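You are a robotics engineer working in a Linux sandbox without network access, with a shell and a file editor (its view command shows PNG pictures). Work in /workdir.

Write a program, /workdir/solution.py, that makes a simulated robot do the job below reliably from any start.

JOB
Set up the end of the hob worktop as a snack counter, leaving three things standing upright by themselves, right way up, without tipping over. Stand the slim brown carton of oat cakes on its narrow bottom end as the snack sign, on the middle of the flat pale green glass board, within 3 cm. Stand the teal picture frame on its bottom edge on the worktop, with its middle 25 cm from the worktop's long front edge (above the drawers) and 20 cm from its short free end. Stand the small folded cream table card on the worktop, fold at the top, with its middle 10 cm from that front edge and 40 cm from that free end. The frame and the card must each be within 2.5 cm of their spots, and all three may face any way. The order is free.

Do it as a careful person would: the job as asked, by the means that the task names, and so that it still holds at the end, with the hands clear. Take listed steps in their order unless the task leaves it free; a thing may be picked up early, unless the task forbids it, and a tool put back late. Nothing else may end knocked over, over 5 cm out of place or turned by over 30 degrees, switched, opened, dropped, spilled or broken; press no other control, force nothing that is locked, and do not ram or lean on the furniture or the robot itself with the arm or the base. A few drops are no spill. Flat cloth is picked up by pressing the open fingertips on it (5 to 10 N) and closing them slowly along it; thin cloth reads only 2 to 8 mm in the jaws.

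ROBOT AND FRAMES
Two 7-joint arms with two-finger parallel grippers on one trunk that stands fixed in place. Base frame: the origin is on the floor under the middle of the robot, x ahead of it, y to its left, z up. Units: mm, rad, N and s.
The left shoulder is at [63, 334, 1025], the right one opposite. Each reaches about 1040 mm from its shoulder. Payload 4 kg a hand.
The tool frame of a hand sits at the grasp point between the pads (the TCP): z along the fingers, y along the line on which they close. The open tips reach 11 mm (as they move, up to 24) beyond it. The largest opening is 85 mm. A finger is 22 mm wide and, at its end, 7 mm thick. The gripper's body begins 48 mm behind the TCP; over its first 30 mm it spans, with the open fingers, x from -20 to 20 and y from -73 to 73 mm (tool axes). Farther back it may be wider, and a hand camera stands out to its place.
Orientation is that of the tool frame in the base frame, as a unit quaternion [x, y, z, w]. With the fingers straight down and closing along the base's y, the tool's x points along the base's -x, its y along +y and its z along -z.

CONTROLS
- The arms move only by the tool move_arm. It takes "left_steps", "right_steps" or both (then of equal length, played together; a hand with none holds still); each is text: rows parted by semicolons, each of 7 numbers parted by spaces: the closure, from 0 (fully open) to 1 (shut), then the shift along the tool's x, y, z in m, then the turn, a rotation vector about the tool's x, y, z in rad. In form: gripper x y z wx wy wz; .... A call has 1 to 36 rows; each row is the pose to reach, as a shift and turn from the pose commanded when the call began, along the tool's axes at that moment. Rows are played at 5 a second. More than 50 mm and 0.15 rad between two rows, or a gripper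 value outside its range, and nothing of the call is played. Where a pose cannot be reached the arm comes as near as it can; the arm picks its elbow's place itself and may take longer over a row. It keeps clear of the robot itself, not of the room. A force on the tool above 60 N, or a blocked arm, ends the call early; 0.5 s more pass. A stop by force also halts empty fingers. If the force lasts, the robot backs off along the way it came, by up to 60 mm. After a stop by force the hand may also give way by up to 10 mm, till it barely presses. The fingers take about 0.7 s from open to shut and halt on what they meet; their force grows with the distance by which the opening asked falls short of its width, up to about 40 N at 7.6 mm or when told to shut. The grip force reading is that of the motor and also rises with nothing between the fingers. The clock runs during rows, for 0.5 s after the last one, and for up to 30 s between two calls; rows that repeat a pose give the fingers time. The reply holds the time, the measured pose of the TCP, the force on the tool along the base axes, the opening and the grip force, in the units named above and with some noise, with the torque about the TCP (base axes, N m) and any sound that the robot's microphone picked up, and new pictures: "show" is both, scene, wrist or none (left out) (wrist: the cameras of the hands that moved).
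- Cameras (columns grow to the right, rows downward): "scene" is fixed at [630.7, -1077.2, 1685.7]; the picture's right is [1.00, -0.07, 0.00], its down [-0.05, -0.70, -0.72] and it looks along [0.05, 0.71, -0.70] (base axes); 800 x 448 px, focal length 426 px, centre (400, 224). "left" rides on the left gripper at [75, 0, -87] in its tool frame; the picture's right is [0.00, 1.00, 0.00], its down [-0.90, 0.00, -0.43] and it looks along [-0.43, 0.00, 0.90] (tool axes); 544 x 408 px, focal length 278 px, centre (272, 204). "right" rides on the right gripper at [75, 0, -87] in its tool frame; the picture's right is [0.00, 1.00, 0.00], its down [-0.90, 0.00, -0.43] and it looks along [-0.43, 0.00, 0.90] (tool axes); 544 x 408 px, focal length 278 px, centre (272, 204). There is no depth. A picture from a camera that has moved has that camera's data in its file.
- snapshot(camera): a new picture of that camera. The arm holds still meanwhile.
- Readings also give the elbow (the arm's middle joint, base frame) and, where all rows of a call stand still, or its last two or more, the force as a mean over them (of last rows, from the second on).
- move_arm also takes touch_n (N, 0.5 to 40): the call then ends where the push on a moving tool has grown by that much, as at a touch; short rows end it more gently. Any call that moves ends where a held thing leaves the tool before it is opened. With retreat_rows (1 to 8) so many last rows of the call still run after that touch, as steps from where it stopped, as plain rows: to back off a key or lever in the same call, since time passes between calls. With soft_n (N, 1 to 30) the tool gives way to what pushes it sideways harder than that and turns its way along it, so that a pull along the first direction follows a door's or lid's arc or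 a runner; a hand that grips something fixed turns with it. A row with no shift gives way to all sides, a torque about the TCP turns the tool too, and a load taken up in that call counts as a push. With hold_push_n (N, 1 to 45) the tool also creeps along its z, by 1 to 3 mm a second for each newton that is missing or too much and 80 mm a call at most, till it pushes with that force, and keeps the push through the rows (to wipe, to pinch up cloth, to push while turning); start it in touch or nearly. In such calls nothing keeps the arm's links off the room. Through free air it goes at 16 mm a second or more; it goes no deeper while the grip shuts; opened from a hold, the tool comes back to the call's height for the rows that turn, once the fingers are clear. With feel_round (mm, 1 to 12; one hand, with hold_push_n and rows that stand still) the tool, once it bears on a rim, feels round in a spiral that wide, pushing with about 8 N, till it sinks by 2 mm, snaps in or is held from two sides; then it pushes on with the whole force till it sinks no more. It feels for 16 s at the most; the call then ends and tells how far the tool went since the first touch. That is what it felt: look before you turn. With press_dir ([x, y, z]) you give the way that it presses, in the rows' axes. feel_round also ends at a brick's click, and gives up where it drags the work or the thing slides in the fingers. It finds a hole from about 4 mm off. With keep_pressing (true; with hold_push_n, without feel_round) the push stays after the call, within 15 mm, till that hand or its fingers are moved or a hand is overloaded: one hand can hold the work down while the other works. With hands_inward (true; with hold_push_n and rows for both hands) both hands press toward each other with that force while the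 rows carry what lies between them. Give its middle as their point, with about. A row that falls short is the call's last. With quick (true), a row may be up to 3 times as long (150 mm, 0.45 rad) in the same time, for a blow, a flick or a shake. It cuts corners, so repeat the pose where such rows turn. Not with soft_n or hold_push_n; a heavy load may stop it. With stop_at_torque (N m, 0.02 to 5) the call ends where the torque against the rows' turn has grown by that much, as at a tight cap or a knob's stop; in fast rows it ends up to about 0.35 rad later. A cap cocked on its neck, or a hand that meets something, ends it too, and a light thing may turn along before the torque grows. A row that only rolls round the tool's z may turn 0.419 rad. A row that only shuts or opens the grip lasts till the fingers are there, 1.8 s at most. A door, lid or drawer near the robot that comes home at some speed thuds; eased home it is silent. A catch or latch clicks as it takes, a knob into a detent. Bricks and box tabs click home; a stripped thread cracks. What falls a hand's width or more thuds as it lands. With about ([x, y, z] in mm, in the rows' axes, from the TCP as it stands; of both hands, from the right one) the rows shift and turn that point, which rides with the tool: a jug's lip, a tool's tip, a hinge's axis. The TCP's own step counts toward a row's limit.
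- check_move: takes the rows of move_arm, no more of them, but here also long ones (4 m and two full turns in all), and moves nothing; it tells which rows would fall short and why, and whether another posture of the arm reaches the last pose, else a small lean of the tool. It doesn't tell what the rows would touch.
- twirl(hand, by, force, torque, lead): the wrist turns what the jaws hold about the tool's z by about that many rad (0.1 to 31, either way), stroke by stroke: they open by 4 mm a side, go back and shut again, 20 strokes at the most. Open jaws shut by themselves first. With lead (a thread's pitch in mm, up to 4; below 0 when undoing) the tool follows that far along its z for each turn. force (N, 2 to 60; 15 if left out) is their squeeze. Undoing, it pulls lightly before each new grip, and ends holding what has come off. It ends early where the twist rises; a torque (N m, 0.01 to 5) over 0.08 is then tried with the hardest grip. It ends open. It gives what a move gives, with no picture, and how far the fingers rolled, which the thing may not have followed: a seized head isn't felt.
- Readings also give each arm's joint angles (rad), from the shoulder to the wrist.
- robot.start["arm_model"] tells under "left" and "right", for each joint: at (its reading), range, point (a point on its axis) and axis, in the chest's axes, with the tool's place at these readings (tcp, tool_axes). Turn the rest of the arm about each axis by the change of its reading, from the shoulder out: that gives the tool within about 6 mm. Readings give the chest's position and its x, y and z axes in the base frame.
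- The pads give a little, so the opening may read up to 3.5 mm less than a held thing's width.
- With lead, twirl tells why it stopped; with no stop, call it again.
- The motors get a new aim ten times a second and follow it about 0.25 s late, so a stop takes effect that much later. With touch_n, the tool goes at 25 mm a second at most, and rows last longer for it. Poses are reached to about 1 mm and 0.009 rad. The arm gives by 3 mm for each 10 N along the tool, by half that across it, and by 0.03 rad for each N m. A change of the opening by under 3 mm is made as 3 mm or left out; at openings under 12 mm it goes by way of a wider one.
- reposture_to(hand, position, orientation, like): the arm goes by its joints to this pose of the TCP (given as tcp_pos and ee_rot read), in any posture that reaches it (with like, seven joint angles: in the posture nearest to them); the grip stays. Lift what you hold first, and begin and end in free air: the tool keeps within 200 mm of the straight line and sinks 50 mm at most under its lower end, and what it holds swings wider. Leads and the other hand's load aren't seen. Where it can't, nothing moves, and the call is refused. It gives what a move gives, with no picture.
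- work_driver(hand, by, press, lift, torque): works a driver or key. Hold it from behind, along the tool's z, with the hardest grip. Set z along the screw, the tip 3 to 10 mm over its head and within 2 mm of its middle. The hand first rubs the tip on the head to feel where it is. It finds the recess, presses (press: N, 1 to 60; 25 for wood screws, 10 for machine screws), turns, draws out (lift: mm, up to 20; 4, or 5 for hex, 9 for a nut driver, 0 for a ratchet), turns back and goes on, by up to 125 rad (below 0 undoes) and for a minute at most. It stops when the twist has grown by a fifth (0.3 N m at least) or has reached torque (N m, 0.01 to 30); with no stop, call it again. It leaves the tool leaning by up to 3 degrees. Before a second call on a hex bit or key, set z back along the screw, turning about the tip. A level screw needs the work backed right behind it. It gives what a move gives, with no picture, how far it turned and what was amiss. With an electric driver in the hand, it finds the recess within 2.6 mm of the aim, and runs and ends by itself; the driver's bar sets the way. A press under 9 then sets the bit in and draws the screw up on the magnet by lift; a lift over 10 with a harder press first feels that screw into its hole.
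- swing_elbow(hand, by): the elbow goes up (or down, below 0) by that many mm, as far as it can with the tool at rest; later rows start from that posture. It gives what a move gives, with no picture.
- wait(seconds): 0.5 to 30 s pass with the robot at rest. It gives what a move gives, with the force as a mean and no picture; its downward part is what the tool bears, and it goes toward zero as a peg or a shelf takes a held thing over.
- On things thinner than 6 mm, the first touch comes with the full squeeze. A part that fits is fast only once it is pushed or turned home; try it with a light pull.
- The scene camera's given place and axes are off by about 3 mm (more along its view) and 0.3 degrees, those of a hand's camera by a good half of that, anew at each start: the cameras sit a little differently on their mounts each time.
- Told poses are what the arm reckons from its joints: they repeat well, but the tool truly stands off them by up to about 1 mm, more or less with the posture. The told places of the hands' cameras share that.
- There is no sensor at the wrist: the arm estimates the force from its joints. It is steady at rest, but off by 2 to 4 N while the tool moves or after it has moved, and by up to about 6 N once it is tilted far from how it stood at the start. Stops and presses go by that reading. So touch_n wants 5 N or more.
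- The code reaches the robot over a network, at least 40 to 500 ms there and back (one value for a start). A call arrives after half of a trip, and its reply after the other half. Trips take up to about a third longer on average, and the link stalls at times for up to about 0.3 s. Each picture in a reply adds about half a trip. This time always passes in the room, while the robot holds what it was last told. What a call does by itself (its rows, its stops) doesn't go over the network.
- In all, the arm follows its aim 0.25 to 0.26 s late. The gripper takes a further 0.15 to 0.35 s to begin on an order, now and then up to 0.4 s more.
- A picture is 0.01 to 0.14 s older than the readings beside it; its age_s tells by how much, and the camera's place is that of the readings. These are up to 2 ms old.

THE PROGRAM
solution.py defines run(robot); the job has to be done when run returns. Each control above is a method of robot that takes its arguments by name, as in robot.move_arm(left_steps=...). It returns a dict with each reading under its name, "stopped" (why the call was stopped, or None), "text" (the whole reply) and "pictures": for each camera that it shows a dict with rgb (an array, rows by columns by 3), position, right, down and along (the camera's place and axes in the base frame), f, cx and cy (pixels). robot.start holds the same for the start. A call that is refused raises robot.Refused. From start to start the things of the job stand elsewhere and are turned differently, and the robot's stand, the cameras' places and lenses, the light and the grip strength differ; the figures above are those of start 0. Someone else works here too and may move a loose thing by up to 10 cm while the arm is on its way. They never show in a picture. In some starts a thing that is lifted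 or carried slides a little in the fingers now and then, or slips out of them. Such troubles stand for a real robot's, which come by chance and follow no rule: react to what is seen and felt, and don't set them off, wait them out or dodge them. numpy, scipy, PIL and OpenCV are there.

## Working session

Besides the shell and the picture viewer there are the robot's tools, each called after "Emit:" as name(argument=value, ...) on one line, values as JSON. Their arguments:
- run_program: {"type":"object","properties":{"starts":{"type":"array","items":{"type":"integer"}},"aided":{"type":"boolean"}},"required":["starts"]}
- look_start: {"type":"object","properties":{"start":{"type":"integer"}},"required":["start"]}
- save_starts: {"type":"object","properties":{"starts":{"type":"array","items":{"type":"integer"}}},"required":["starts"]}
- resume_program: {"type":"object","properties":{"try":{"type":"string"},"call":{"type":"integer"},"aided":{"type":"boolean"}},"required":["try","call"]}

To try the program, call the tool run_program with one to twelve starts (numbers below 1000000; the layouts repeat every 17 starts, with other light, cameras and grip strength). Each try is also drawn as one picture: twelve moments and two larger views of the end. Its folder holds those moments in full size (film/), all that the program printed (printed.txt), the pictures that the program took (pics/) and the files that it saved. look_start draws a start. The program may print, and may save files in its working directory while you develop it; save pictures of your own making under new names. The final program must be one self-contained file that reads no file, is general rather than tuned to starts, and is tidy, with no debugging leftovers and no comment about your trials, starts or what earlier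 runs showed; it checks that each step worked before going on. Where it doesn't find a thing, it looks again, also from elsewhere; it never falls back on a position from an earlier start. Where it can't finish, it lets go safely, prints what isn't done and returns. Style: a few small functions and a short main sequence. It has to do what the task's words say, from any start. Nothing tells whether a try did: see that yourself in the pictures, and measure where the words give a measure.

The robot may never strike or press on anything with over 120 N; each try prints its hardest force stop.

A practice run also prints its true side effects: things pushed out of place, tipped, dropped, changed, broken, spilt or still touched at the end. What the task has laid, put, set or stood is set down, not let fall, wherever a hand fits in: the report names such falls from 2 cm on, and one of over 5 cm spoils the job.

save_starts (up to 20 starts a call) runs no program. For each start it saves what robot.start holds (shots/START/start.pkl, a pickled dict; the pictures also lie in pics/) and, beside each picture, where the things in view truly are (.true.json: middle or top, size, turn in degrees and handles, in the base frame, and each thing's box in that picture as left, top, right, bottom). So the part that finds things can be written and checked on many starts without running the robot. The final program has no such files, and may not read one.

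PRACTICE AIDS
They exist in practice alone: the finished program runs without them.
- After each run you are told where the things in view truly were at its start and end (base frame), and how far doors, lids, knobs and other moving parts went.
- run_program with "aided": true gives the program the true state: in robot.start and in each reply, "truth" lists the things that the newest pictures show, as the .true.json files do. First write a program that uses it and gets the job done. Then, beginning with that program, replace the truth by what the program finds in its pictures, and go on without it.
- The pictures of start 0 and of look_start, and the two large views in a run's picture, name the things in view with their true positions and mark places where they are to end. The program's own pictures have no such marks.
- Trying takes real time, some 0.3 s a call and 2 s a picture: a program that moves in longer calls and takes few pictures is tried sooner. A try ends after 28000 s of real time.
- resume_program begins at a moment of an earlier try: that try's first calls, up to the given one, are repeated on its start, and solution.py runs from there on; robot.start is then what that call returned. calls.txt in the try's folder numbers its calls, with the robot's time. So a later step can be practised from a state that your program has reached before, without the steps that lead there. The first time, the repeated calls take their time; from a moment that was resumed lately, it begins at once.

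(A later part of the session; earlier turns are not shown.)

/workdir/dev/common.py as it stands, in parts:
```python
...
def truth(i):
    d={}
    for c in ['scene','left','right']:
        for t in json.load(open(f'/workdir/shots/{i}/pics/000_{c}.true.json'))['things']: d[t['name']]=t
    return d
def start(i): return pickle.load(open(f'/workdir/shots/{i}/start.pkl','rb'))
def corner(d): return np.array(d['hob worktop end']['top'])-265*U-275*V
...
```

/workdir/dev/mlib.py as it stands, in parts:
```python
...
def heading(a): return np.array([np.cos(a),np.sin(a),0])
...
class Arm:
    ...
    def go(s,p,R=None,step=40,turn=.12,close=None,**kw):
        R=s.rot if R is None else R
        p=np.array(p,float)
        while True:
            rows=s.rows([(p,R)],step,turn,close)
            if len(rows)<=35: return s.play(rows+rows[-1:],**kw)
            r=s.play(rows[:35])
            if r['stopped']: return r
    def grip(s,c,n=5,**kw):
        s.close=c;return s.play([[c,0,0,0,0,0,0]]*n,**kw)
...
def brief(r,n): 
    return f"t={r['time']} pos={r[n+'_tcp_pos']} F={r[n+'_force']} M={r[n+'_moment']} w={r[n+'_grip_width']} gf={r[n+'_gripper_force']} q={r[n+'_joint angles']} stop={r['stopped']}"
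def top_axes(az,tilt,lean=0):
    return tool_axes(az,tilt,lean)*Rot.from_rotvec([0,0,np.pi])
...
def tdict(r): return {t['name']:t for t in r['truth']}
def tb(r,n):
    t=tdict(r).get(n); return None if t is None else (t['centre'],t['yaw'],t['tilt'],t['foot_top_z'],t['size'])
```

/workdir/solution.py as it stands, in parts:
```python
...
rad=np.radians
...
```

Emit:
run_program(starts=[2], aided=true)

```text
start 2: the program ran to its end; ended at 103 s after 45 calls; force stops 0; side effects: oat cakes box tipped; picture: runs/004_start2/film.png
truly, at the start (base frame, mm): oat cakes box middle [739.0, -149.0, 995.0], turned -135.0 degrees; glass worktop saver middle [937.0, -392.0, 912.0], turned -135.0 degrees; photo frame middle [570.0, -15.0, 1000.0], turned -135.0 degrees; hob worktop end top [601.0, 85.0, 910.0], turned -45.0 degrees; table card middle [364.0, 22.0, 933.0], turned -135.0 degrees
truly, at the end (base frame, mm): oat cakes box middle [850.0, -315.0, 940.0], turned -150.0 degrees; glass worktop saver middle [938.0, -394.0, 912.0], turned -135.0 degrees; photo frame middle [538.0, 112.0, 1000.0], turned -135.0 degrees; hob worktop end top [601.0, 85.0, 910.0], turned -45.0 degrees; table card middle [364.0, 22.0, 933.0], turned -135.0 degrees; mobile phone middle [834.0, -14.0, 914.0], turned -115.0 degrees
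truly, parts that move: kettle switch turns from 0 (shut) to 14 (open) degrees: 0 at the start, 0 to 0 on the way, 0 at the end; end unit top drawer slides from 0 (shut) to 492 (open) mm: 0 at the start, 0 to 0 on the way, 0 at the end
33.0], -135.0, 0, [910.0, 955.0], [70.0, 41.0, 45.0]) ['right hand out of reach, approached as far as the arm can']
grip 24 t=82.6 pos=[356.9, 13.9, 1027.1] F=[0.0, 0.4, -0.2] M=[-0.13, -0.1, 0.1] w=24.1 gf=0.1 q=[3.061, -0.614, 1.656, 1.682, 0.737, 1.293, -0.728] stop=None ([364.0, 22.0, 933.0], -135.0, 0, [910.0, 955.0], [70.0, 41.0, 45.0]) []
grip 18 t=84.4 pos=[356.8, 13.9, 1027.1] F=[-0.1, 0.4, -0.3] M=[-0.13, -0.11, 0.11] w=18.0 gf=0.0 q=[3.061, -0.614, 1.656, 1.682, 0.737, 1.293, -0.728] stop=None ([364.0, 22.0, 933.0], -135.0, 0, [910.0, 955.0], [70.0, 41.0, 45.0]) []
grip 12 t=86.2 pos=[356.9, 13.9, 1027.1] F=[-0.1, 0.3, -0.3] M=[-0.12, -0.11, 0.12] w=11.9 gf=0.1 q=[3.061, -0.614, 1.656, 1.682, 0.737, 1.293, -0.728] stop=None ([364.0, 22.0, 933.0], -135.0, 0, [910.0, 955.0], [70.0, 41.0, 45.0]) []
grip 6 t=87.7 pos=[356.9, 13.9, 1027.1] F=[0.0, 0.4, -0.3] M=[-0.11, -0.09, 0.12] w=5.8 gf=0.0 q=[3.061, -0.614, 1.656, 1.682, 0.737, 1.293, -0.728] stop=None ([364.0, 22.0, 933.0], -135.0, 0, [910.0, 955.0], [70.0, 41.0, 45.0]) []
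grip 0 t=89.5 pos=[356.9, 13.9, 1027.1] F=[-0.1, 0.4, -0.3] M=[-0.12, -0.1, 0.12] w=0.0 gf=19.6 q=[3.061, -0.614, 1.656, 1.682, 0.737, 1.293, -0.728] stop=None ([364.0, 22.0, 933.0], -135.0, 0, [910.0, 955.0], [70.0, 41.0, 45.0]) []
lift t=90.5 pos=[358.6, 14.7, 1019.5] F=[1.0, 0.5, 0.3] M=[-0.11, 0.05, 0.09] w=0.0 gf=19.3 q=[3.068, -0.634, 1.656, 1.695, 0.759, 1.286, -0.745] stop=None ([364.0, 22.0, 933.0], -135.0, 0, [910.0, 955.0], [70.0, 41.0, 45.0]) ['right hand out of reach, approached as far as the arm can']
carry t=94.2 pos=[572.5, -134.7, 976.9] F=[0.0, 0.5, -0.3] M=[-0.11, 0.04, 0.05] w=0.0 gf=19.6 q=[2.758, -0.906, 1.721, 1.449, 0.927, 1.354, -0.222] stop=None ([364.0, 22.0, 933.0], -135.0, 0, [910.0, 955.0], [70.0, 41.0, 45.0]) []
down t=97.0 pos=[573.1, -134.0, 958.2] F=[-0.1, 0.8, 1.6] M=[-0.11, -0.03, 0.04] w=0.0 gf=19.4 q=[2.759, -0.925, 1.738, 1.482, 0.949, 1.316, -0.239] stop=None ([364.0, 22.0, 933.0], -135.0, 0, [910.0, 955.0], [70.0, 41.0, 45.0]) []
open t=99.3 pos=[573.1, -134.0, 958.3] F=[0.5, 0.6, 1.5] M=[-0.05, 0.08, 0.08] w=44.6 gf=0.0 q=[2.758, -0.927, 1.737, 1.482, 0.951, 1.318, -0.232] stop=None ([364.0, 22.0, 933.0], -135.0, 0, [910.0, 955.0], [70.0, 41.0, 45.0]) []
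back t=101.1 pos=[564.2, -142.7, 1027.5] F=[-0.6, 2.0, -2.4] M=[-0.14, -0.15, -0.07] w=44.6 gf=0.0 q=[2.745, -0.84, 1.676, 1.372, 0.867, 1.461, -0.176] stop=None ([364.0, 22.0, 933.0], -135.0, 0, [910.0, 955.0], [70.0, 41.0, 45.0]) []
```

```bash
cd /workdir/runs/004_start2; head -22 printed.txt | cut -c1-330
```

```text
t=6.7 pos=[346.4, 234.5, 1230.3] F=[2.9, -0.8, 0.3] M=[0.19, 0.07, -0.31] w=85.3 gf=0.1 q=[0.223, -0.536, 0.384, 2.019, -0.634, 1.073, 1.105] stop=None [-145.9, 383.0, 1388.1] []
t=15.1 pos=[487.2, -361.1, 1230.2] F=[-0.2, 0.1, -1.5] M=[0.11, -0.2, 0.07] w=85.3 gf=0.0 q=[1.114, -0.354, 1.381, 1.653, -0.489, 1.145, 1.232] stop=None [6.9, -460.0, 1422.0] []
pre t=19.4 pos=[689.7, -197.4, 1098.6] F=[-0.7, 0.8, 1.1] M=[-0.09, -0.07, -0.02] w=85.3 gf=0.1 q=[2.262, -0.67, 1.99, 1.698, -0.386, 0.36, 1.192] stop=None ([739.0, -149.0, 995.0], -135.0, 0, [910.0, 1080.0], [90.0, 50.0, 170.0]) []
at t=23.6 pos=[732.2, -155.2, 1063.9] F=[0.2, -0.5, 0.7] M=[0.02, 0.02, 0.17] w=75.2 gf=0.1 q=[2.48, -0.744, 2.126, 1.616, -0.347, 0.272, 1.138] stop=None ([739.0, -149.0, 995.0], -135.0, 0, [910.0, 1080.0], [90.0, 50.0, 170.0]) []
grip 53 t=25.6 pos=[732.0, -155.8, 1064.4] F=[-0.9, 0.6, 0.3] M=[0.0, -0.13, -0.05] w=56.2 gf=4.6 q=[2.478, -0.742, 2.126, 1.614, -0.346, 0.276, 1.136] stop=None ([739.0, -148.0, 995.0], -135.0, 0, [910.0, 1080.0], [90.0, 50.0, 170.0]) []
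grip 48 t=27.4 pos=[731.7, -156.1, 1064.8] F=[-1.5, -0.4, 1.3] M=[0.0, -0.16, -0.01] w=54.0 gf=16.5 q=[2.477, -0.742, 2.122, 1.616, -0.346, 0.274, 1.138] stop=None ([740.0, -147.0, 995.0], -135.0, 0, [910.0, 1080.0], [90.0, 50.0, 170.0]) []
lift t=29.1 pos=[733.2, -155.3, 1083.6] F=[-1.8, 0.1, -1.7] M=[-0.15, -0.01, -0.01] w=49.3 gf=4.9 q=[2.484, -0.71, 2.14, 1.583, -0.386, 0.325, 1.157] stop=None ([736.0, -151.0, 1001.0], -135.0, 8, [910.0, 1091.0], [90.0, 50.0, 170.0]) []
carry t=31.8 pos=[856.5, -305.6, 1086.7] F=[-1.5, 1.4, 0.1] M=[-0.33, -0.15, -0.35] w=47.5 gf=0.0 q=[2.625, -0.744, 2.499, 1.283, -0.363, 0.321, 0.918] stop=stopped in row 11 (right hand): the held thing left the tool; the commanded pose is now the measured one ([850.0, -315.0, 940.0], -150.0, 90, [915.0, 965.0], [90.0, 50.0, 17
down t=45.2 pos=[928.6, -394.0, 1063.2] F=[0.4, 2.1, 0.9] M=[-0.12, 0.24, -0.17] w=47.5 gf=0.1 q=[2.731, -0.873, 2.698, 1.03, -0.23, 0.318, 0.653] stop=None ([850.0, -315.0, 940.0], -150.0, 90, [915.0, 965.0], [90.0, 50.0, 170.0]) []
open t=47.4 pos=[928.6, -394.0, 1063.1] F=[0.4, 2.1, 1.0] M=[-0.1, 0.26, -0.18] w=75.6 gf=0.0 q=[2.731, -0.873, 2.698, 1.03, -0.23, 0.316, 0.653] stop=None ([850.0, -315.0, 940.0], -150.0, 90, [915.0, 965.0], [90.0, 50.0, 170.0]) []
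back t=49.3 pos=[868.6, -404.4, 1097.8] F=[0.6, -0.1, 0.1] M=[0.03, 0.14, 0.12] w=75.6 gf=0.1 q=[2.604, -0.717, 2.604, 1.25, -0.236, 0.276, 0.672] stop=None ([850.0, -315.0, 940.0], -150.0, 90, [915.0, 965.0], [90.0, 50.0, 170.0]) []
pre t=55.0 pos=[543.9, -49.8, 1126.6] F=[-1.7, 0.0, 0.1] M=[-0.02, -0.37, -0.04] w=85.3 gf=0.0 q=[2.749, -0.311, 2.248, 1.541, -0.129, 0.873, 0.377] stop=None ([570.0, -15.0, 1000.0], -135.0, 0, [910.0, 1090.0], [125.0, 72.0, 180.0]) []
at t=58.6 pos=[565.9, -14.7, 1069.9] F=[-0.2, 0.4, 0.3] M=[-0.04, -0.01, 0.07] w=45.4 gf=0.1 q=[2.889, -0.44, 2.281, 1.58, 0.031, 0.705, 0.257] stop=None ([570.0, -15.0, 1000.0], -135.0, 0, [910.0, 1090.0], [125.0, 72.0, 180.0]) []
grip 19 t=60.4 pos=[565.9, -14.8, 1070.0] F=[-0.3, 0.4, 0.2] M=[-0.03, 0.0, 0.08] w=19.1 gf=0.1 q=[2.889, -0.44, 2.281, 1.58, 0.03, 0.705, 0.257] stop=None ([570.0, -15.0, 1000.0], -135.0, 0, [910.0, 1090.0], [125.0, 72.0, 180.0]) []
grip 11 t=62.2 pos=[565.9, -14.9, 1070.0] F=[-0.2, 0.3, 0.2] M=[0.05, -0.05, 0.06] w=13.7 gf=15.5 q=[2.887, -0.44, 2.281, 1.58, 0.03, 0.705, 0.257] stop=None ([569.0, -15.0, 1000.0], -135.0, 1, [910.0, 1091.0], [125.0, 72.0, 180.0]) []
lift t=63.6 pos=[565.9, -15.0, 1090.1] F=[-0.9, -0.6, -3.0] M=[0.02, -0.26, -0.14] w=13.7 gf=16.2 q=[2.88, -0.424, 2.264, 1.532, 0.03, 0.764, 0.244] stop=None ([569.0, -15.0, 1020.0], -135.0, 1, [930.0, 1111.0], [125.0, 72.0, 180.0]) []
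carry t=66.0 pos=[531.9, 112.9, 1089.9] F=[0.1, 1.8, -3.2] M=[-0.24, -0.22, 0.08] w=13.7 gf=16.0 q=[3.06, -0.721, 1.787, 1.421, 0.862, 0.929, -0.541] stop=None ([535.0, 113.0, 1020.0], -135.0, 1, [929.0, 1111.0], [125.0, 72.0, 180.0]) []
down t=69.2 pos=[533.3, 113.4, 1070.0] F=[-1.6, 1.1, 2.2] M=[-0.34, -0.34, 0.01] w=13.7 gf=15.7 q=[3.061, -0.74, 1.803, 1.464, 0.906, 0.887, -0.585] stop=stopped in row 12 (right hand): the force on the tool changed by as much as was asked; the commanded pose now lies on the row's line, as far along as the tool got ([536.0, 114.
open t=71.4 pos=[533.2, 113.3, 1070.0] F=[-1.6, 1.0, 1.8] M=[-0.41, -0.29, 0.05] w=44.6 gf=0.0 q=[3.061, -0.74, 1.803, 1.464, 0.906, 0.887, -0.586] stop=None ([538.0, 112.0, 1000.0], -135.0, 0, [910.0, 1090.0], [125.0, 72.0, 180.0]) []
back t=73.2 pos=[511.2, 78.6, 1126.9] F=[-0.5, 2.3, -0.2] M=[-0.34, -0.18, 0.02] w=44.6 gf=0.0 q=[2.934, -0.656, 1.667, 1.449, 0.798, 1.0, -0.52] stop=None ([538.0, 112.0, 1000.0], -135.0, 0, [910.0, 1090.0], [125.0, 72.0, 180.0]) []
pre t=77.6 pos=[356.9, 14.0, 1027.3] F=[0.0, 0.4, -0.2] M=[-0.13, -0.09, 0.12] w=85.0 gf=0.1 q=[3.061, -0.616, 1.656, 1.681, 0.737, 1.293, -0.728] stop=None ([364.0, 22.0, 933.0], -135.0, 0, [910.0, 955.0], [70.0, 41.0, 45.0]) []
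at t=80.4 pos=[356.9, 13.9, 1027.1] F=[-0.1, 0.3, -0.3] M=[-0.12, -0.11, 0.12] w=44.6 gf=0.0 q=[3.061, -0.614, 1.656, 1.682, 0.737, 1.293, -0.728] stop=None ([364.0, 22.0, 933.0], -135.0, 0, [910.0, 955.0], [70.0, 41.0, 45.0]) ['right hand out of reach, approached as far as the arm can']
```

View /workdir/runs/004_start2/film.png

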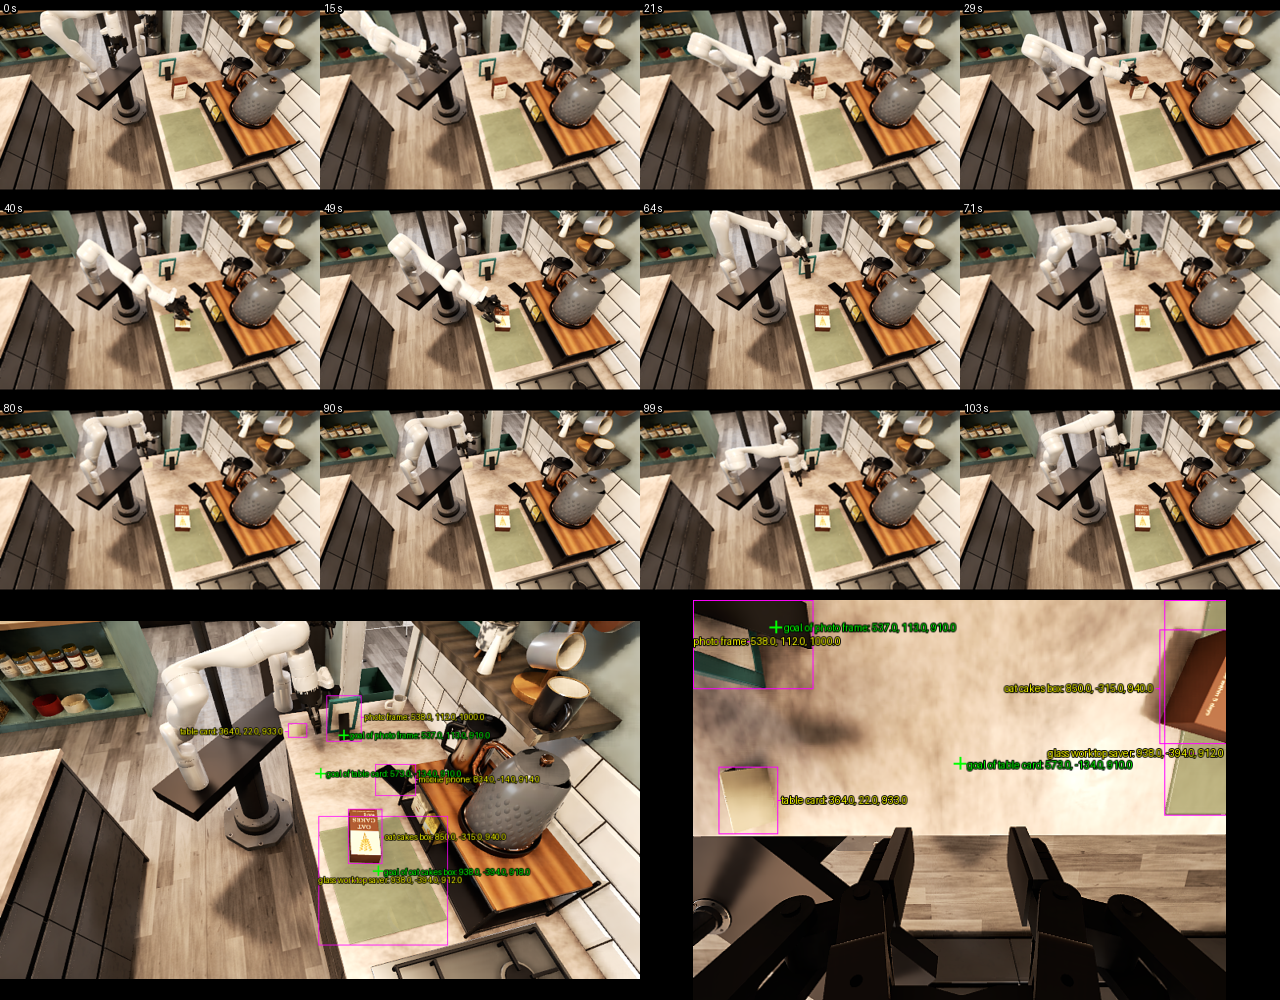

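```bash
cd /workdir; cat > dev/mont.py <<'E'
import sys,cv2,glob,numpy as np,os
run=sys.argv[1];cols=int(sys.argv[2]);sc=float(sys.argv[3]);pats=sys.argv[4:]
fs=[f for p in pats for f in sorted(glob.glob(f'/workdir/runs/{run}*/pics/{p}*.png'))]
ims=[]
for f in fs:
    im=cv2.imread(f)
    if im.shape[1]!=544: im=cv2.copyMakeBorder(cv2.resize(im,(544,305),interpolation=cv2.INTER_AREA),0,103,0,0,0)
    cv2.putText(im,f.split('/')[-3][:3]+' '+os.path.basename(f)[:-4],(4,16),0,.55,(0,255,255),2);ims.append(cv2.resize(im,None,fx=sc,fy=sc,interpolation=cv2.INTER_AREA))
while len(ims)%cols: ims.append(ims[0]*0)
cv2.imwrite('/workdir/v/a.png',np.vstack([np.hstack(ims[i:i+cols]) for i in range(0,len(ims),cols)]))
E
ls runs/004_start2/pics/*.png | xargs -n1 basename | tr '\n' ' '; python3 dev/mont.py 004 3 1 '00[1-9]_[lr]' '01[0-2]_[lr]' '02[0-6]_r'
```

```text
000_left.png 000_right.png 000_scene.png 002_left.png 005_right.png 007_scene.png 009_right.png 012_right.png 016_right.png 016_scene.png 017_right.png 017_scene.png 020_right.png 022_right.png 023_right.png 023_scene.png 026_right.png 029_right.png 033_right.png 033_scene.png 034_right.png 034_scene.png 035_right.png 036_right.png 038_right.png 038_scene.png 041_right.png 044_right.png 051_right.png 051_scene.png 052_right.png 052_scene.png 053_right.png 054_right.png 056_right.png 056_scene.png 
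```

View /workdir/v/a.png

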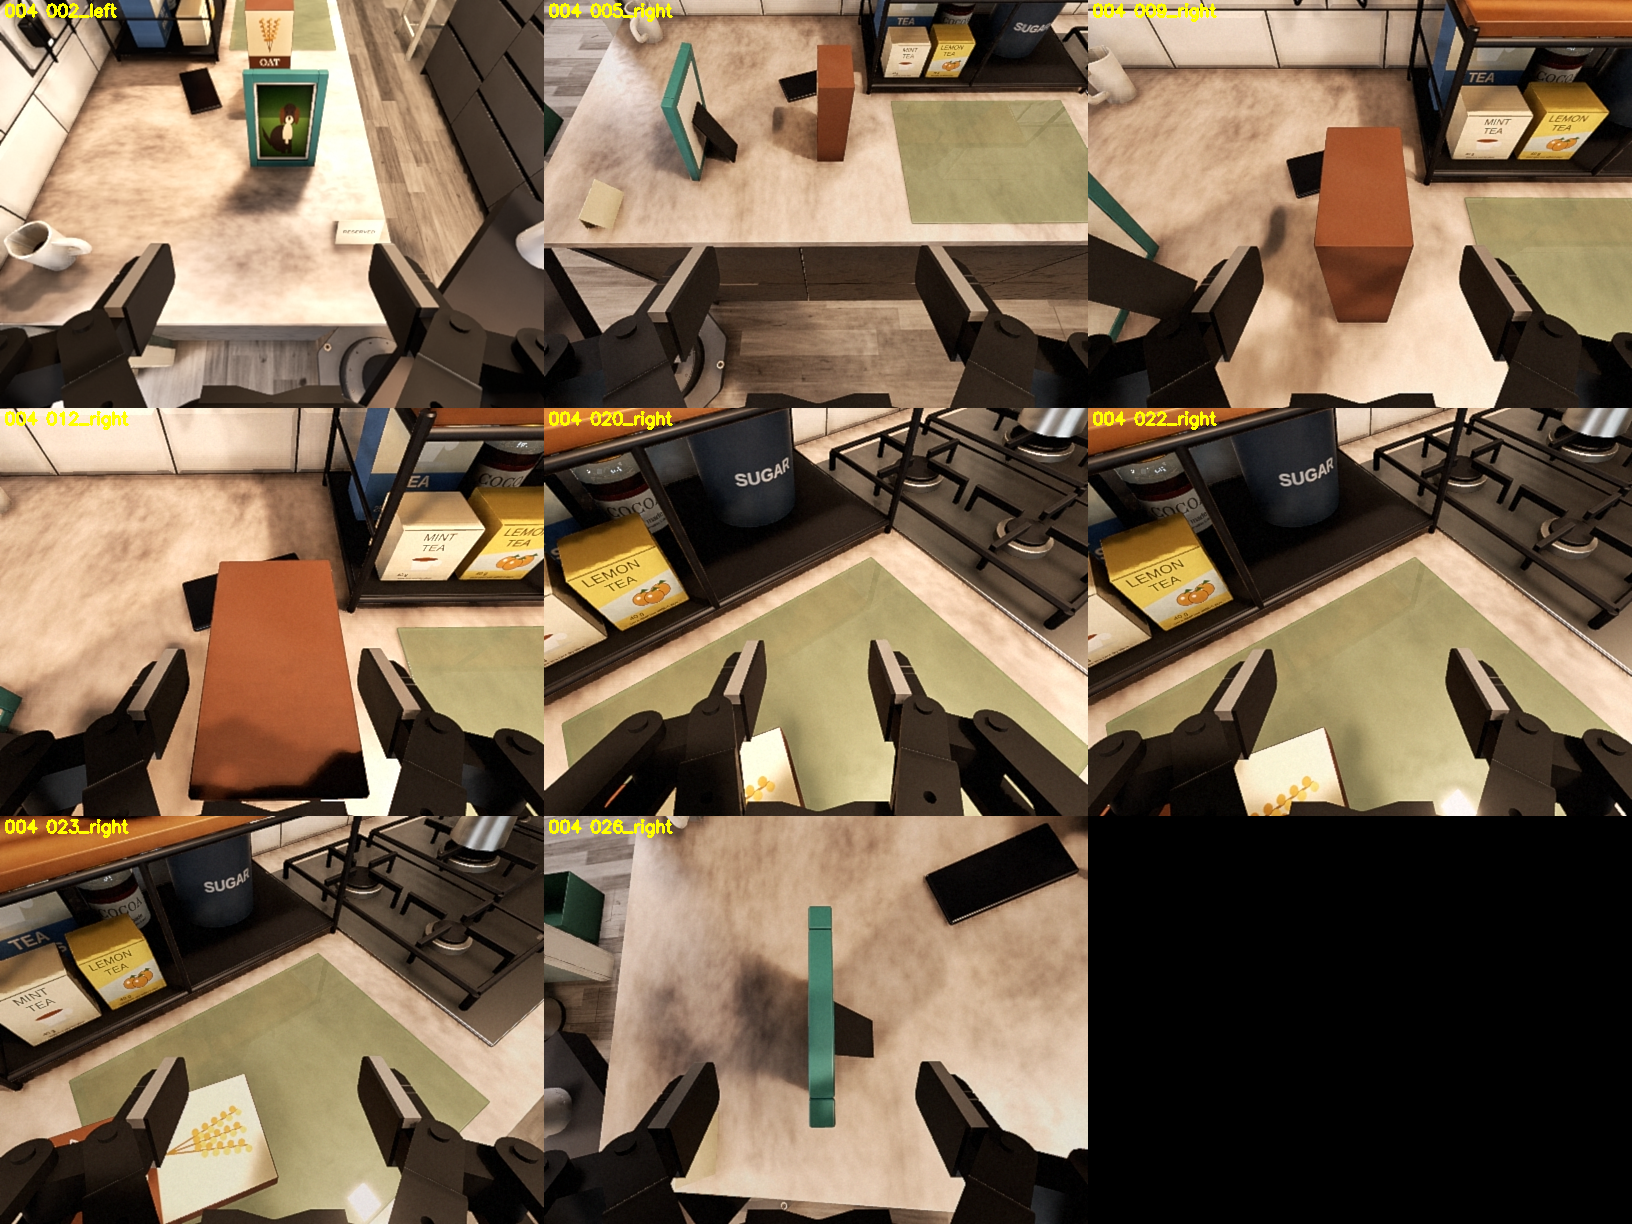

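```bash
cd /workdir/dev; cat > kin.py <<'E'
from common import *
from mlib import *
from scipy.optimize import least_squares
def fk(m,q):
    R=Rot.identity();t=np.zeros(3);pts=[]
    for a,p,d in zip(np.array(m['axis']),np.array(m['point']),np.array(q)-m['at']):
        pts.append(R.apply(p)+t)
        Q=Rot.from_rotvec(a/np.linalg.norm(a)*d);t=t+R.apply(p-Q.apply(p));R=R*Q
    return R.apply(m['tcp'])+t+[0,0,1024.8],R*Rot.from_matrix(np.array(m['tool_axes']).T),np.array(pts)+[0,0,1024.8]
def ik(m,p,Q,like,w=.02):
    def f(q):
        a,A,_=fk(m,q);return np.r_[(a-p)/100,(A*Q.inv()).as_rotvec()*2,w*(q-like)]
    r=least_squares(f,like,bounds=np.array(m['range']).T);return r.x,np.linalg.norm(r.fun[:6])
if __name__=='__main__':
    M=start(2)['arm_model'];c=corner(truth(2));W=lambda u,v,h:c+u*U+v*V+h*Z;rad=np.radians
    for i in range(17): s=start(i);print(i,s['left_joint angles'],s['right_joint angles'])
    for like in ([-1.2,.5,-1.2,1.6,0,1.2,0],[-.6,.3,-.6,1.6,0,1.2,0],[0,.3,0,1.6,0,1.2,0]):
      print()
      for n,p,Q in [('home',W(500,-120,320),top_axes(rad(45),rad(52))),('box',W(530,180,150),top_axes(rad(45),rad(68))),('board',W(840,160,150),top_axes(rad(10),rad(68))),('frame',W(200,250,160),top_axes(rad(45),rad(35))),('card',W(140,60,45),top_axes(rad(45),rad(10))),('card',W(80,260,45),top_axes(rad(45),rad(20)))]:
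        q,e=ik(M['right'],p,Q,np.array(like));print(n,q.round(2),round(e,3),fk(M['right'],q)[2][3].round())
    for like in ([-1.2,.5,-1.2,1.6,0,1.2,0],[0,-.5,0,2,0,1.1,0],[-2,.6,-2,2,0,1.1,0],[-2,.6,2,2,0,1.1,0]):
        q,e=ik(M['left'],W(-130,220,340),top_axes(rad(-40),rad(55)),np.array(like));print('left',q.round(2),round(e,3),fk(M['left'],q)[2][[3,5]].round())
E
python3 kin.py
```

```text
0 [0.688, 0.213, 0.007, 1.171, -0.002, 1.758, 2.461] [2.182, -0.503, 1.302, 1.548, 0.489, 1.719, 2.304]
1 [0.304, 0.36, -0.354, 1.216, 0.119, 1.588, 2.508] [-0.723, 0.272, -1.34, 1.318, 0.271, 1.752, 2.583]
2 [0.494, 0.211, -0.243, 1.185, 0.051, 1.751, 2.419] [2.049, -0.389, 1.281, 1.36, 0.391, 1.874, 2.473]
3 [0.817, 0.356, 0.122, 0.782, -0.047, 2.005, 2.419] [2.049, -0.604, 1.297, 1.449, 0.602, 1.826, 2.503]
4 [0.513, 0.487, -0.229, 0.695, 0.115, 1.969, 2.473] [-0.684, 0.326, -1.393, 1.335, 0.326, 1.735, 2.501]
5 [0.717, 0.204, 0.068, 1.117, -0.014, 1.822, 2.487] [0.552, 0.009, 0.047, 1.325, 0.0, 1.808, 2.639]
6 [0.691, 0.192, 0.035, 1.176, -0.007, 1.77, 2.484] [-0.41, 0.225, -0.951, 1.365, 0.183, 1.642, 2.625]
7 [0.791, 0.335, 0.065, 0.878, -0.023, 1.929, 2.403] [1.473, -0.267, 0.744, 1.372, 0.195, 1.963, 2.47]
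8 [0.093, 0.344, -0.597, 1.279, 0.19, 1.574, 2.48] [1.693, -0.232, 0.939, 1.344, 0.199, 1.929, 2.447]
9 [0.337, 0.38, -0.349, 1.185, 0.127, 1.599, 2.482] [1.906, -0.421, 1.126, 1.361, 0.405, 1.943, 2.48]
10 [0.082, 0.346, -0.613, 1.279, 0.195, 1.574, 2.477] [0.665, -0.028, 0.178, 1.4, 0.005, 1.77, 2.655]
11 [0.686, 0.197, 0.026, 1.182, -0.005, 1.765, 2.48] [1.888, -0.293, 1.316, 1.471, 0.291, 1.74, 2.606]
12 [0.318, 0.377, -0.37, 1.196, 0.133, 1.592, 2.482] [0.421, 0.012, -0.098, 1.433, 0.002, 1.696, 2.625]
13 [0.278, 0.354, -0.386, 1.227, 0.131, 1.585, 2.501] [0.833, -0.038, 0.34, 1.388, 0.014, 1.794, 2.653]
14 [0.674, 0.199, 0.012, 1.145, -0.003, 1.799, 2.48] [0.852, -0.033, 0.368, 1.307, 0.014, 1.866, 2.662]
15 [0.585, 0.206, -0.126, 1.243, 0.026, 1.695, 2.435] [0.52, 0.005, 0.035, 1.25, 0.0, 1.888, 2.656]
16 [0.173, 0.318, -0.466, 1.218, 0.141, 1.637, 2.534] [-0.134, 0.25, -0.712, 1.272, 0.162, 1.676, 2.597]

home [-1.65  0.75 -1.98  1.59  0.22  1.05  0.61] 0.0 [  23. -611. 1336.]
box [-0.78  0.97 -1.29  1.7   0.49  0.09  0.51] 0.0 [ 299. -579. 1266.]
board [-0.52  0.95 -0.71  1.15  0.33  0.06  0.27] 0.001 [ 350. -505. 1274.]
frame [ 0.19  0.59 -0.94  1.4   0.74  0.82 -0.47] 0.001 [ 286. -295. 1378.]
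card [ 0.19  0.54 -1.02  1.75  0.62  1.   -0.64] 0.001 [ 270. -299. 1388.]
card [ 0.58  0.82 -0.81  1.2   0.79  1.05 -0.63] 0.001 [ 321. -170. 1314.]

home [-1.    0.04 -0.34  1.61 -0.9   1.42  1.56] 0.001 [  64. -346. 1445.]
box [-0.78  0.97 -1.28  1.7   0.45  0.08  0.55] 0.001 [ 299. -578. 1267.]
board [-0.52  0.94 -0.71  1.15  0.28  0.06  0.31] 0.0 [ 350. -505. 1275.]
frame [ 0.35  0.49 -0.61  1.41  0.45  0.73 -0.28] 0.0 [ 246. -269. 1397.]
card [ 0.36  0.43 -0.72  1.76  0.4   0.91 -0.45] 0.0 [ 224. -276. 1408.]
card [ 0.71  0.74 -0.48  1.21  0.5   0.95 -0.47] 0.0 [ 277. -150. 1337.]

home [-0.38  0.02  0.31  1.63 -0.92  1.44  1.57] 0.001 [  69. -339. 1445.]
box [-0.06  0.56  0.06  1.73 -1.73  0.83  2.2 ] 0.002 [ 282. -348. 1382.]
board [-0.52  0.94 -0.7   1.15  0.24  0.05  0.35] 0.001 [ 350. -504. 1275.]
frame [ 0.58  0.43 -0.24  1.42  0.14  0.69 -0.05] 0.0 [ 210. -239. 1407.]
card [ 0.65  0.36 -0.3   1.77  0.17  0.87 -0.23] 0.0 [ 179. -246. 1420.]
card [ 0.89  0.69 -0.13  1.22  0.18  0.9  -0.28] 0.0 [ 233. -125. 1349.]
left [-1.02 -0.39  0.2   1.92 -0.86  1.87  1.74] 0.001 [[ -28.  197. 1414.]
 [  89.  488. 1428.]]
left [ 0.69 -0.9   0.5   1.92 -0.04  1.17  0.52] 0.0 [[-189.  542. 1290.]
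 [  89.  488. 1427.]]
left [-2.21  0.96 -2.65  1.9   0.19  1.17  0.3 ] 0.0 [[-160.  595. 1267.]
 [  89.  488. 1427.]]
left [-1.07  1.11  3.05  1.91  0.95  1.92 -0.87] 0.001 [[ 224.  671. 1210.]
 [  89.  488. 1428.]]
```

```bash
cd /workdir; cat > solution.py <<'E'
import sys,os
sys.path.insert(0,'/workdir/dev')
from mlib import *
rad=np.radians
def run(robot):
    log={'last':robot.start};L=Arm(robot,'left',log);R=Arm(robot,'right',log)
    T=tdict(robot.start);c=np.array(T['hob worktop end']['top'])-265*U-275*V
    W=lambda u,v,h:c+u*U+v*V+h*Z
    def rep(A,p,Q,like):
        r=robot.reposture_to(hand=A.n,position=list(p),orientation=list(Q.as_quat()),like=like);log['last']={**log['last'],**r};print('rep',brief(r,A.n),r[A.n+'_elbow'])
    L.go(L.pos*[1,1,0]+Z*1190)
    rep(L,W(-110,200,340),top_axes(rad(-40),rad(55)),[0.69,-0.6,0.5,1.92,-0.04,1.17,0.52]);robot.snapshot(camera='left')
    R.go(R.pos*[1,1,0]+Z*1190)
    home=lambda:rep(R,W(500,-120,320),top_axes(rad(45),rad(52)),[-1.4,.6,-1.5,1.6,0,1.1,.6])
    home()
    r=robot.snapshot(camera='right')
    T=tdict(robot.snapshot(camera='scene'));T.update(tdict(r))
    def P(tag,r,n): print(tag,brief(r,'right'),tb(r,n),[k for k in r if 'reach' in k or 'sound' in k])
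    def move(n,goal,tilt,lean,s,side,h,opening,squeeze,az2,extra=0):
        t=T[n];az=rad(t['yaw']+180);o=np.array([*t['centre'][:2],910.])
        def pose(o,az): return o+heading(az)*s+heading(az-np.pi/2)*side+h*Z,top_axes(az,tilt,lean)
        p,Q=pose(o,az);z=Q.apply(Z)
        rep(R,(p-z*70)*[1,1,0]+Z*1190,Q,[-.2,.6,-.8,1.5,.3,.8,0])
        r=R.go(p-z*70,Q,show='wrist',close=0);P('pre',r,n)
        t=tdict(r)[n];o=np.array([*t['centre'][:2],910.]);az=rad(t['yaw']+180);p,Q=pose(o,az)
        r=R.go(p-z*70,Q,close=1-opening/85)
        r=R.go(p,Q,step=15,show='wrist');P('at',r,n)
        for w in squeeze:
            r=R.grip(1-w/85,1,show='wrist' if h<100 else 'none');P('grip %g'%w,r,n)
        r=R.go(p+Z*20,Q,step=10,show='both');P('lift',r,n)
        p2,Q2=pose(goal,az2)
        r=R.go(p2+Z*20,Q2,step=20,turn=.06,show='both');P('carry',r,n)
        r=R.go(p2-Z*extra,Q2,step=3,touch_n=5,show='wrist');P('down',r,n)
        r=R.grip(1-opening/85,1,show='wrist');P('open',r,n)
        r=R.go(R.pos-Q2.apply(Z)*70,Q2,step=15,show='both');P('back',r,n)
        R.go(R.pos*[1,1,0]+Z*1190,Q2)
        home()
    b=np.array([*T['glass worktop saver']['centre'][:2],915.])
    move('oat cakes box',b,rad(65),0,-30,0,146,75,[47],rad(10),6)
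    move('photo frame',W(200,250,0),rad(35),rad(9),-3,-3,160,45,[10],rad(45),6)
    move('table card',W(400,100,0),rad(10),0,0,0,48,45,[24,18,14,10,6,0],rad(45),0)
E
```

```text
(no output)
```

Emit:
run_program(starts=[2], aided=true)

```text
start 2: the program ran to its end; ended at 106 s after 48 calls; force stops 0; side effects: tent card broken; picture: runs/005_start2/film.png
truly, at the start (base frame, mm): oat cakes box middle [739.0, -149.0, 995.0], turned -135.0 degrees; glass worktop saver middle [937.0, -392.0, 912.0], turned -135.0 degrees; photo frame middle [570.0, -15.0, 1000.0], turned -135.0 degrees; hob worktop end top [601.0, 85.0, 910.0], turned -45.0 degrees; table card middle [364.0, 22.0, 933.0], turned -135.0 degrees
truly, at the end (base frame, mm): oat cakes box middle [919.0, -394.0, 1000.0], turned -171.0 degrees; glass worktop saver middle [937.0, -392.0, 912.0], turned -135.0 degrees; photo frame middle [537.0, 113.0, 1000.0], turned -135.0 degrees; hob worktop end top [601.0, 85.0, 910.0], turned -45.0 degrees; table card middle [572.0, -133.0, 933.0], turned -134.0 degrees
truly, parts that move: kettle switch turns from 0 (shut) to 14 (open) degrees: 0 at the start, 0 to 0 on the way, 0 at the end; end unit top drawer slides from 0 (shut) to 492 (open) mm: 0 at the start, 0 to 0 on the way, 0 at the end
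t=82.6 pos=[364.4, 21.1, 958.1] F=[0.6, -0.5, -0.4] M=[-0.02, 0.02, 0.24] w=18.7 gf=2.2 q=[0.599, 0.367, -0.363, 1.751, 0.204, 0.885, -0.264] stop=None ([364.0, 22.0, 933.0], -135.0, 0, [910.0, 956.0], [70.0, 41.0, 45.0]) []
grip 14 t=84.7 pos=[364.4, 21.1, 958.0] F=[0.6, -0.4, -0.3] M=[-0.04, 0.02, 0.22] w=15.8 gf=3.9 q=[0.599, 0.367, -0.363, 1.751, 0.204, 0.885, -0.265] stop=None ([364.0, 22.0, 933.0], -135.0, 0, [910.0, 956.0], [70.0, 41.0, 45.0]) []
grip 10 t=86.0 pos=[364.4, 21.1, 958.0] F=[0.5, -0.4, -0.4] M=[-0.01, 0.03, 0.22] w=14.4 gf=12.1 q=[0.599, 0.367, -0.363, 1.751, 0.204, 0.885, -0.265] stop=None ([364.0, 22.0, 934.0], -135.0, 0, [911.0, 956.0], [70.0, 41.0, 45.0]) []
grip 6 t=86.8 pos=[364.4, 21.1, 958.0] F=[0.5, -0.5, -0.3] M=[-0.01, 0.01, 0.22] w=13.0 gf=23.8 q=[0.599, 0.367, -0.363, 1.751, 0.204, 0.885, -0.265] stop=None ([364.0, 22.0, 934.0], -135.0, 0, [911.0, 957.0], [70.0, 41.0, 45.0]) []
grip 0 t=87.6 pos=[364.4, 21.1, 958.0] F=[0.6, -0.4, -0.4] M=[-0.01, 0.03, 0.21] w=13.0 gf=23.4 q=[0.599, 0.367, -0.363, 1.751, 0.204, 0.885, -0.265] stop=None ([364.0, 22.0, 934.0], -135.0, 0, [911.0, 957.0], [70.0, 41.0, 45.0]) []
lift t=89.0 pos=[363.3, 22.4, 978.3] F=[0.5, -1.1, -1.1] M=[0.08, 0.08, 0.02] w=13.0 gf=23.6 q=[0.583, 0.342, -0.375, 1.716, 0.18, 0.935, -0.234] stop=None ([363.0, 23.0, 954.0], -134.0, 1, [931.0, 977.0], [70.0, 41.0, 45.0]) []
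carry t=92.7 pos=[572.8, -135.7, 977.4] F=[0.2, -0.4, -0.8] M=[-0.03, 0.26, 0.01] w=13.0 gf=23.3 q=[0.12, 0.536, -0.319, 1.405, 0.106, 1.065, 0.354] stop=None ([573.0, -135.0, 953.0], -134.0, 0, [930.0, 976.0], [70.0, 41.0, 45.0]) []
down t=95.0 pos=[572.4, -133.6, 958.3] F=[-0.1, 0.3, 0.0] M=[-0.12, 0.02, 0.07] w=13.3 gf=24.1 q=[0.127, 0.555, -0.316, 1.44, 0.113, 1.012, 0.347] stop=None ([573.0, -133.0, 934.0], -134.0, 0, [911.0, 957.0], [70.0, 41.0, 45.0]) []
open t=96.4 pos=[572.4, -133.6, 958.2] F=[-0.5, 1.2, 0.2] M=[-0.2, -0.01, 0.06] w=45.7 gf=0.0 q=[0.127, 0.555, -0.316, 1.44, 0.113, 1.012, 0.347] stop=None ([572.0, -133.0, 933.0], -134.0, 0, [910.0, 955.0], [70.0, 41.0, 45.0]) []
back t=98.2 pos=[564.3, -141.6, 1027.8] F=[0.4, 0.7, 0.0] M=[-0.16, -0.04, -0.03] w=45.7 gf=0.1 q=[0.108, 0.478, -0.328, 1.335, 0.087, 1.192, 0.368] stop=None ([572.0, -133.0, 933.0], -134.0, 0, [910.0, 955.0], [70.0, 41.0, 45.0]) []
rep t=105.7 pos=[487.6, -360.8, 1230.1] F=[1.0, 0.1, -0.4] M=[-0.01, -0.1, 0.03] w=45.7 gf=0.1 q=[-1.742, 0.606, -1.843, 1.587, -0.058, 1.052, 0.857] stop=None [7.0, -559.0, 1374.1]
```

```bash
cd /workdir/runs; cut -c1-300 $(ls -d * | tail -1)/printed.txt | sed 's/, / /g; s/\.0\b//g; s/M=\[[^]]*\]//'
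```

```text
rep t=6.7 pos=[282.7 297.3 1250.2] F=[3.4 -1.2 0.6]  w=85.3 gf=0.2 q=[0.463 -0.805 0.459 1.957 -0.258 1.155 0.71] stop=None [-206.8 470 1317.9]
rep t=18.1 pos=[487.8 -360.5 1229.8] F=[0.5 -0.8 -1.9]  w=85.3 gf=0 q=[-1.751 0.6 -1.841 1.593 -0.068 1.047 0.86] stop=None [4.9 -556 1376]
rep t=21 pos=[672.9 -215.3 1189.9] F=[-0.7 -0.5 -0.2]  w=85.3 gf=0 q=[-0.988 0.702 -1.414 1.576 -0.01 0.456 0.798] stop=None [198 -559 1350]
pre t=22.4 pos=[672.4 -214.3 1085.1] F=[-1.4 -1 1.9]  w=85.3 gf=0.1 q=[-0.96 0.859 -1.346 1.782 0.056 0.192 0.883] stop=None ([739 -149 995] -135 0 [910 1080] [90 50 170]) []
at t=25.2 pos=[717.6 -170.4 1055] F=[-1.3 0.6 -0.3]  w=75.2 gf=0 q=[-0.747 0.894 -1.203 1.686 0.07 0.124 0.862] stop=None ([739 -149 995] -135 0 [910 1080] [90 50 170]) []
grip 47 t=26.7 pos=[717.8 -170.7 1055.3] F=[-0.1 0.2 0.2]  w=49.3 gf=4.8 q=[-0.747 0.894 -1.203 1.686 0.07 0.126 0.862] stop=None ([739 -149 995] -135 0 [910 1080] [90 50 170]) []
lift t=28 pos=[717.5 -170.6 1076.3] F=[-0.3 0.3 -5.6]  w=49.3 gf=5.5 q=[-0.757 0.871 -1.227 1.655 0.061 0.18 0.853] stop=None ([735 -152 1013] -134 5 [924 1102] [90 50 170]) []
carry t=31.9 pos=[906.4 -397.3 1078.6] F=[-0.6 -0.3 -4.2]  w=49.3 gf=5.1 q=[-0.485 0.845 -0.6 1.18 -0.063 0.134 0.546] stop=None ([929 -392 1014] -170 7 [924 1104] [90 50 170]) []
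down t=34 pos=[907.3 -396.5 1068.6] F=[-0.4 0.3 -0.6]  w=49.3 gf=4.7 q=[-0.492 0.86 -0.614 1.199 -0.054 0.098 0.557] stop=stopped in row 7 (right hand): the force on the tool changed by as much as was asked; the commanded pose now lies on the row's line as far along
open t=35.2 pos=[908 -397.5 1069] F=[-0.8 0.5 1.3]  w=75.2 gf=0.1 q=[-0.494 0.866 -0.62 1.189 -0.051 0.112 0.562] stop=None ([919 -394 1000] -171 0 [915 1085] [90 50 170]) []
back t=37 pos=[844.6 -408.5 1098.6] F=[-1.1 -1.4 1]  w=75.2 gf=0.1 q=[-0.646 0.733 -0.728 1.4 -0.054 0.072 0.571] stop=None ([919 -394 1000] -171 0 [915 1085] [90 50 170]) []
rep t=42.3 pos=[487.8 -360.6 1230.2] F=[-0.4 1.1 -0.1]  w=75.2 gf=0.1 q=[-1.751 0.602 -1.845 1.593 -0.065 1.045 0.862] stop=None [5 -557 1375]
rep t=46.6 pos=[544 -49.9 1190] F=[0.4 1.7 -0.9]  w=75.2 gf=0.1 q=[-0.38 0.382 -1.068 1.307 0.082 1.058 0.166] stop=None [198.1 -394.9 1417.3]
pre t=47.8 pos=[543.4 -49.9 1126.4] F=[-1.2 -0.8 0.4]  w=85.3 gf=0 q=[-0.4 0.4 -1.049 1.499 0.084 0.86 0.183] stop=None ([570 -15 1000] -135 0 [910 1090] [125 72 180]) []
at t=50.5 pos=[566.1 -14.9 1069.9] F=[-1.1 0.8 1.5]  w=45.4 gf=0 q=[-0.225 0.501 -0.934 1.529 0.182 0.721 0.112] stop=None ([570 -15 1000] -135 0 [910 1090] [125 72 180]) []
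grip 10 t=52.7 pos=[566.1 -15.1 1070] F=[-0.8 1 1.6]  w=13.7 gf=15.8 q=[-0.225 0.501 -0.934 1.529 0.182 0.721 0.112] stop=None ([569 -15 1000] -135 1 [910 1091] [125 72 180]) []
lift t=54.1 pos=[565.8 -14.5 1090.4] F=[0.1 0.3 -3.9]  w=13.7 gf=16.1 q=[-0.216 0.476 -0.932 1.485 0.175 0.777 0.099] stop=None ([569 -15 1020] -135 1 [929 1111] [125 72 180]) []
carry t=56.3 pos=[532.7 113.2 1089.7] F=[-0.8 1.7 -2.3]  w=13.7 gf=15.6 q=[0.197 0.515 -0.757 1.368 0.3 0.766 -0.185] stop=None ([535 114 1020] -135 1 [929 1110] [125 72 180]) []
down t=58.9 pos=[533.3 113.6 1070] F=[-0.4 0.7 1.6]  w=13.7 gf=14.5 q=[0.202 0.527 -0.742 1.415 0.311 0.707 -0.194] stop=stopped in row 10 (right hand): the force on the tool changed by as much as was asked; the commanded pose now lies on the row's line as far along
open t=60.3 pos=[533.2 113.7 1070.1] F=[-0.3 1.1 1.4]  w=44.6 gf=0 q=[0.202 0.527 -0.742 1.414 0.311 0.709 -0.194] stop=None ([537 113 1000] -135 0 [910 1090] [125 72 180]) []
back t=62.1 pos=[511.1 79.1 1126.4] F=[-0.4 2.1 -0.9]  w=44.6 gf=0.1 q=[0.084 0.412 -0.82 1.407 0.211 0.824 -0.119] stop=None ([537 113 1000] -135 0 [910 1090] [125 72 180]) []
rep t=68.9 pos=[488 -360.8 1229.5] F=[-1 2.2 -1.2]  w=44.6 gf=0.1 q=[-1.745 0.613 -1.852 1.597 -0.051 1.04 0.852] stop=None [5 -560.9 1372.1]
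rep t=75.6 pos=[355.4 13.6 1189.8] F=[0.6 -0.5 -0.2]  w=44.6 gf=0 q=[0.59 0.244 -0.4 1.15 0.127 1.595 -0.168] stop=None [146 -280.2 1434]
pre t=77.3 pos=[355.4 13.9 1026.9] F=[-0.3 0.5 -0.9]  w=85 gf=0 q=[0.567 0.271 -0.389 1.646 0.143 1.073 -0.211] stop=None ([364 22 933] -135 0 [910 955] [70 41 45]) []
at t=80.1 pos=[364.4 21.1 957.9] F=[0.1 -0.4 -0.6]  w=44.6 gf=0 q=[0.599 0.368 -0.363 1.751 0.204 0.885 -0.265] stop=None ([364 22 933] -135 0 [910 955] [70 41 45]) []
grip 24 t=81.6 pos=[364.4 21.1 958] F=[0.1 -0.4 -0.7]  w=24.1 gf=0 q=[0.599 0.367 -0.363 1.751 0.204 0.885 -0.265] stop=None ([364 22 933] -135 0 [910 955] [70 41 45]) []
grip 18 t=82.6 pos=[364.4 21.1 958.1] F=[0.6 -0.5 -0.4]  w=18.7 gf=2.2 q=[0.599 0.367 -0.363 1.751 0.204 0.885 -0.264] stop=None ([364 22 933] -135 0 [910 956] [70 41 45]) []
grip 14 t=84.7 pos=[364.4 21.1 958] F=[0.6 -0.4 -0.3]  w=15.8 gf=3.9 q=[0.599 0.367 -0.363 1.751 0.204 0.885 -0.265] stop=None ([364 22 933] -135 0 [910 956] [70 41 45]) []
grip 10 t=86 pos=[364.4 21.1 958] F=[0.5 -0.4 -0.4]  w=14.4 gf=12.1 q=[0.599 0.367 -0.363 1.751 0.204 0.885 -0.265] stop=None ([364 22 934] -135 0 [911 956] [70 41 45]) []
grip 6 t=86.8 pos=[364.4 21.1 958] F=[0.5 -0.5 -0.3]  w=13 gf=23.8 q=[0.599 0.367 -0.363 1.751 0.204 0.885 -0.265] stop=None ([364 22 934] -135 0 [911 957] [70 41 45]) []
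grip 0 t=87.6 pos=[364.4 21.1 958] F=[0.6 -0.4 -0.4]  w=13 gf=23.4 q=[0.599 0.367 -0.363 1.751 0.204 0.885 -0.265] stop=None ([364 22 934] -135 0 [911 957] [70 41 45]) []
lift t=89 pos=[363.3 22.4 978.3] F=[0.5 -1.1 -1.1]  w=13 gf=23.6 q=[0.583 0.342 -0.375 1.716 0.18 0.935 -0.234] stop=None ([363 23 954] -134 1 [931 977] [70 41 45]) []
carry t=92.7 pos=[572.8 -135.7 977.4] F=[0.2 -0.4 -0.8]  w=13 gf=23.3 q=[0.12 0.536 -0.319 1.405 0.106 1.065 0.354] stop=None ([573 -135 953] -134 0 [930 976] [70 41 45]) []
down t=95 pos=[572.4 -133.6 958.3] F=[-0.1 0.3 0]  w=13.3 gf=24.1 q=[0.127 0.555 -0.316 1.44 0.113 1.012 0.347] stop=None ([573 -133 934] -134 0 [911 957] [70 41 45]) []
open t=96.4 pos=[572.4 -133.6 958.2] F=[-0.5 1.2 0.2]  w=45.7 gf=0 q=[0.127 0.555 -0.316 1.44 0.113 1.012 0.347] stop=None ([572 -133 933] -134 0 [910 955] [70 41 45]) []
back t=98.2 pos=[564.3 -141.6 1027.8] F=[0.4 0.7 0]  w=45.7 gf=0.1 q=[0.108 0.478 -0.328 1.335 0.087 1.192 0.368] stop=None ([572 -133 933] -134 0 [910 955] [70 41 45]) []
rep t=105.7 pos=[487.6 -360.8 1230.1] F=[1 0.1 -0.4]  w=45.7 gf=0.1 q=[-1.742 0.606 -1.843 1.587 -0.058 1.052 0.857] stop=None [7 -559 1374.1]
```

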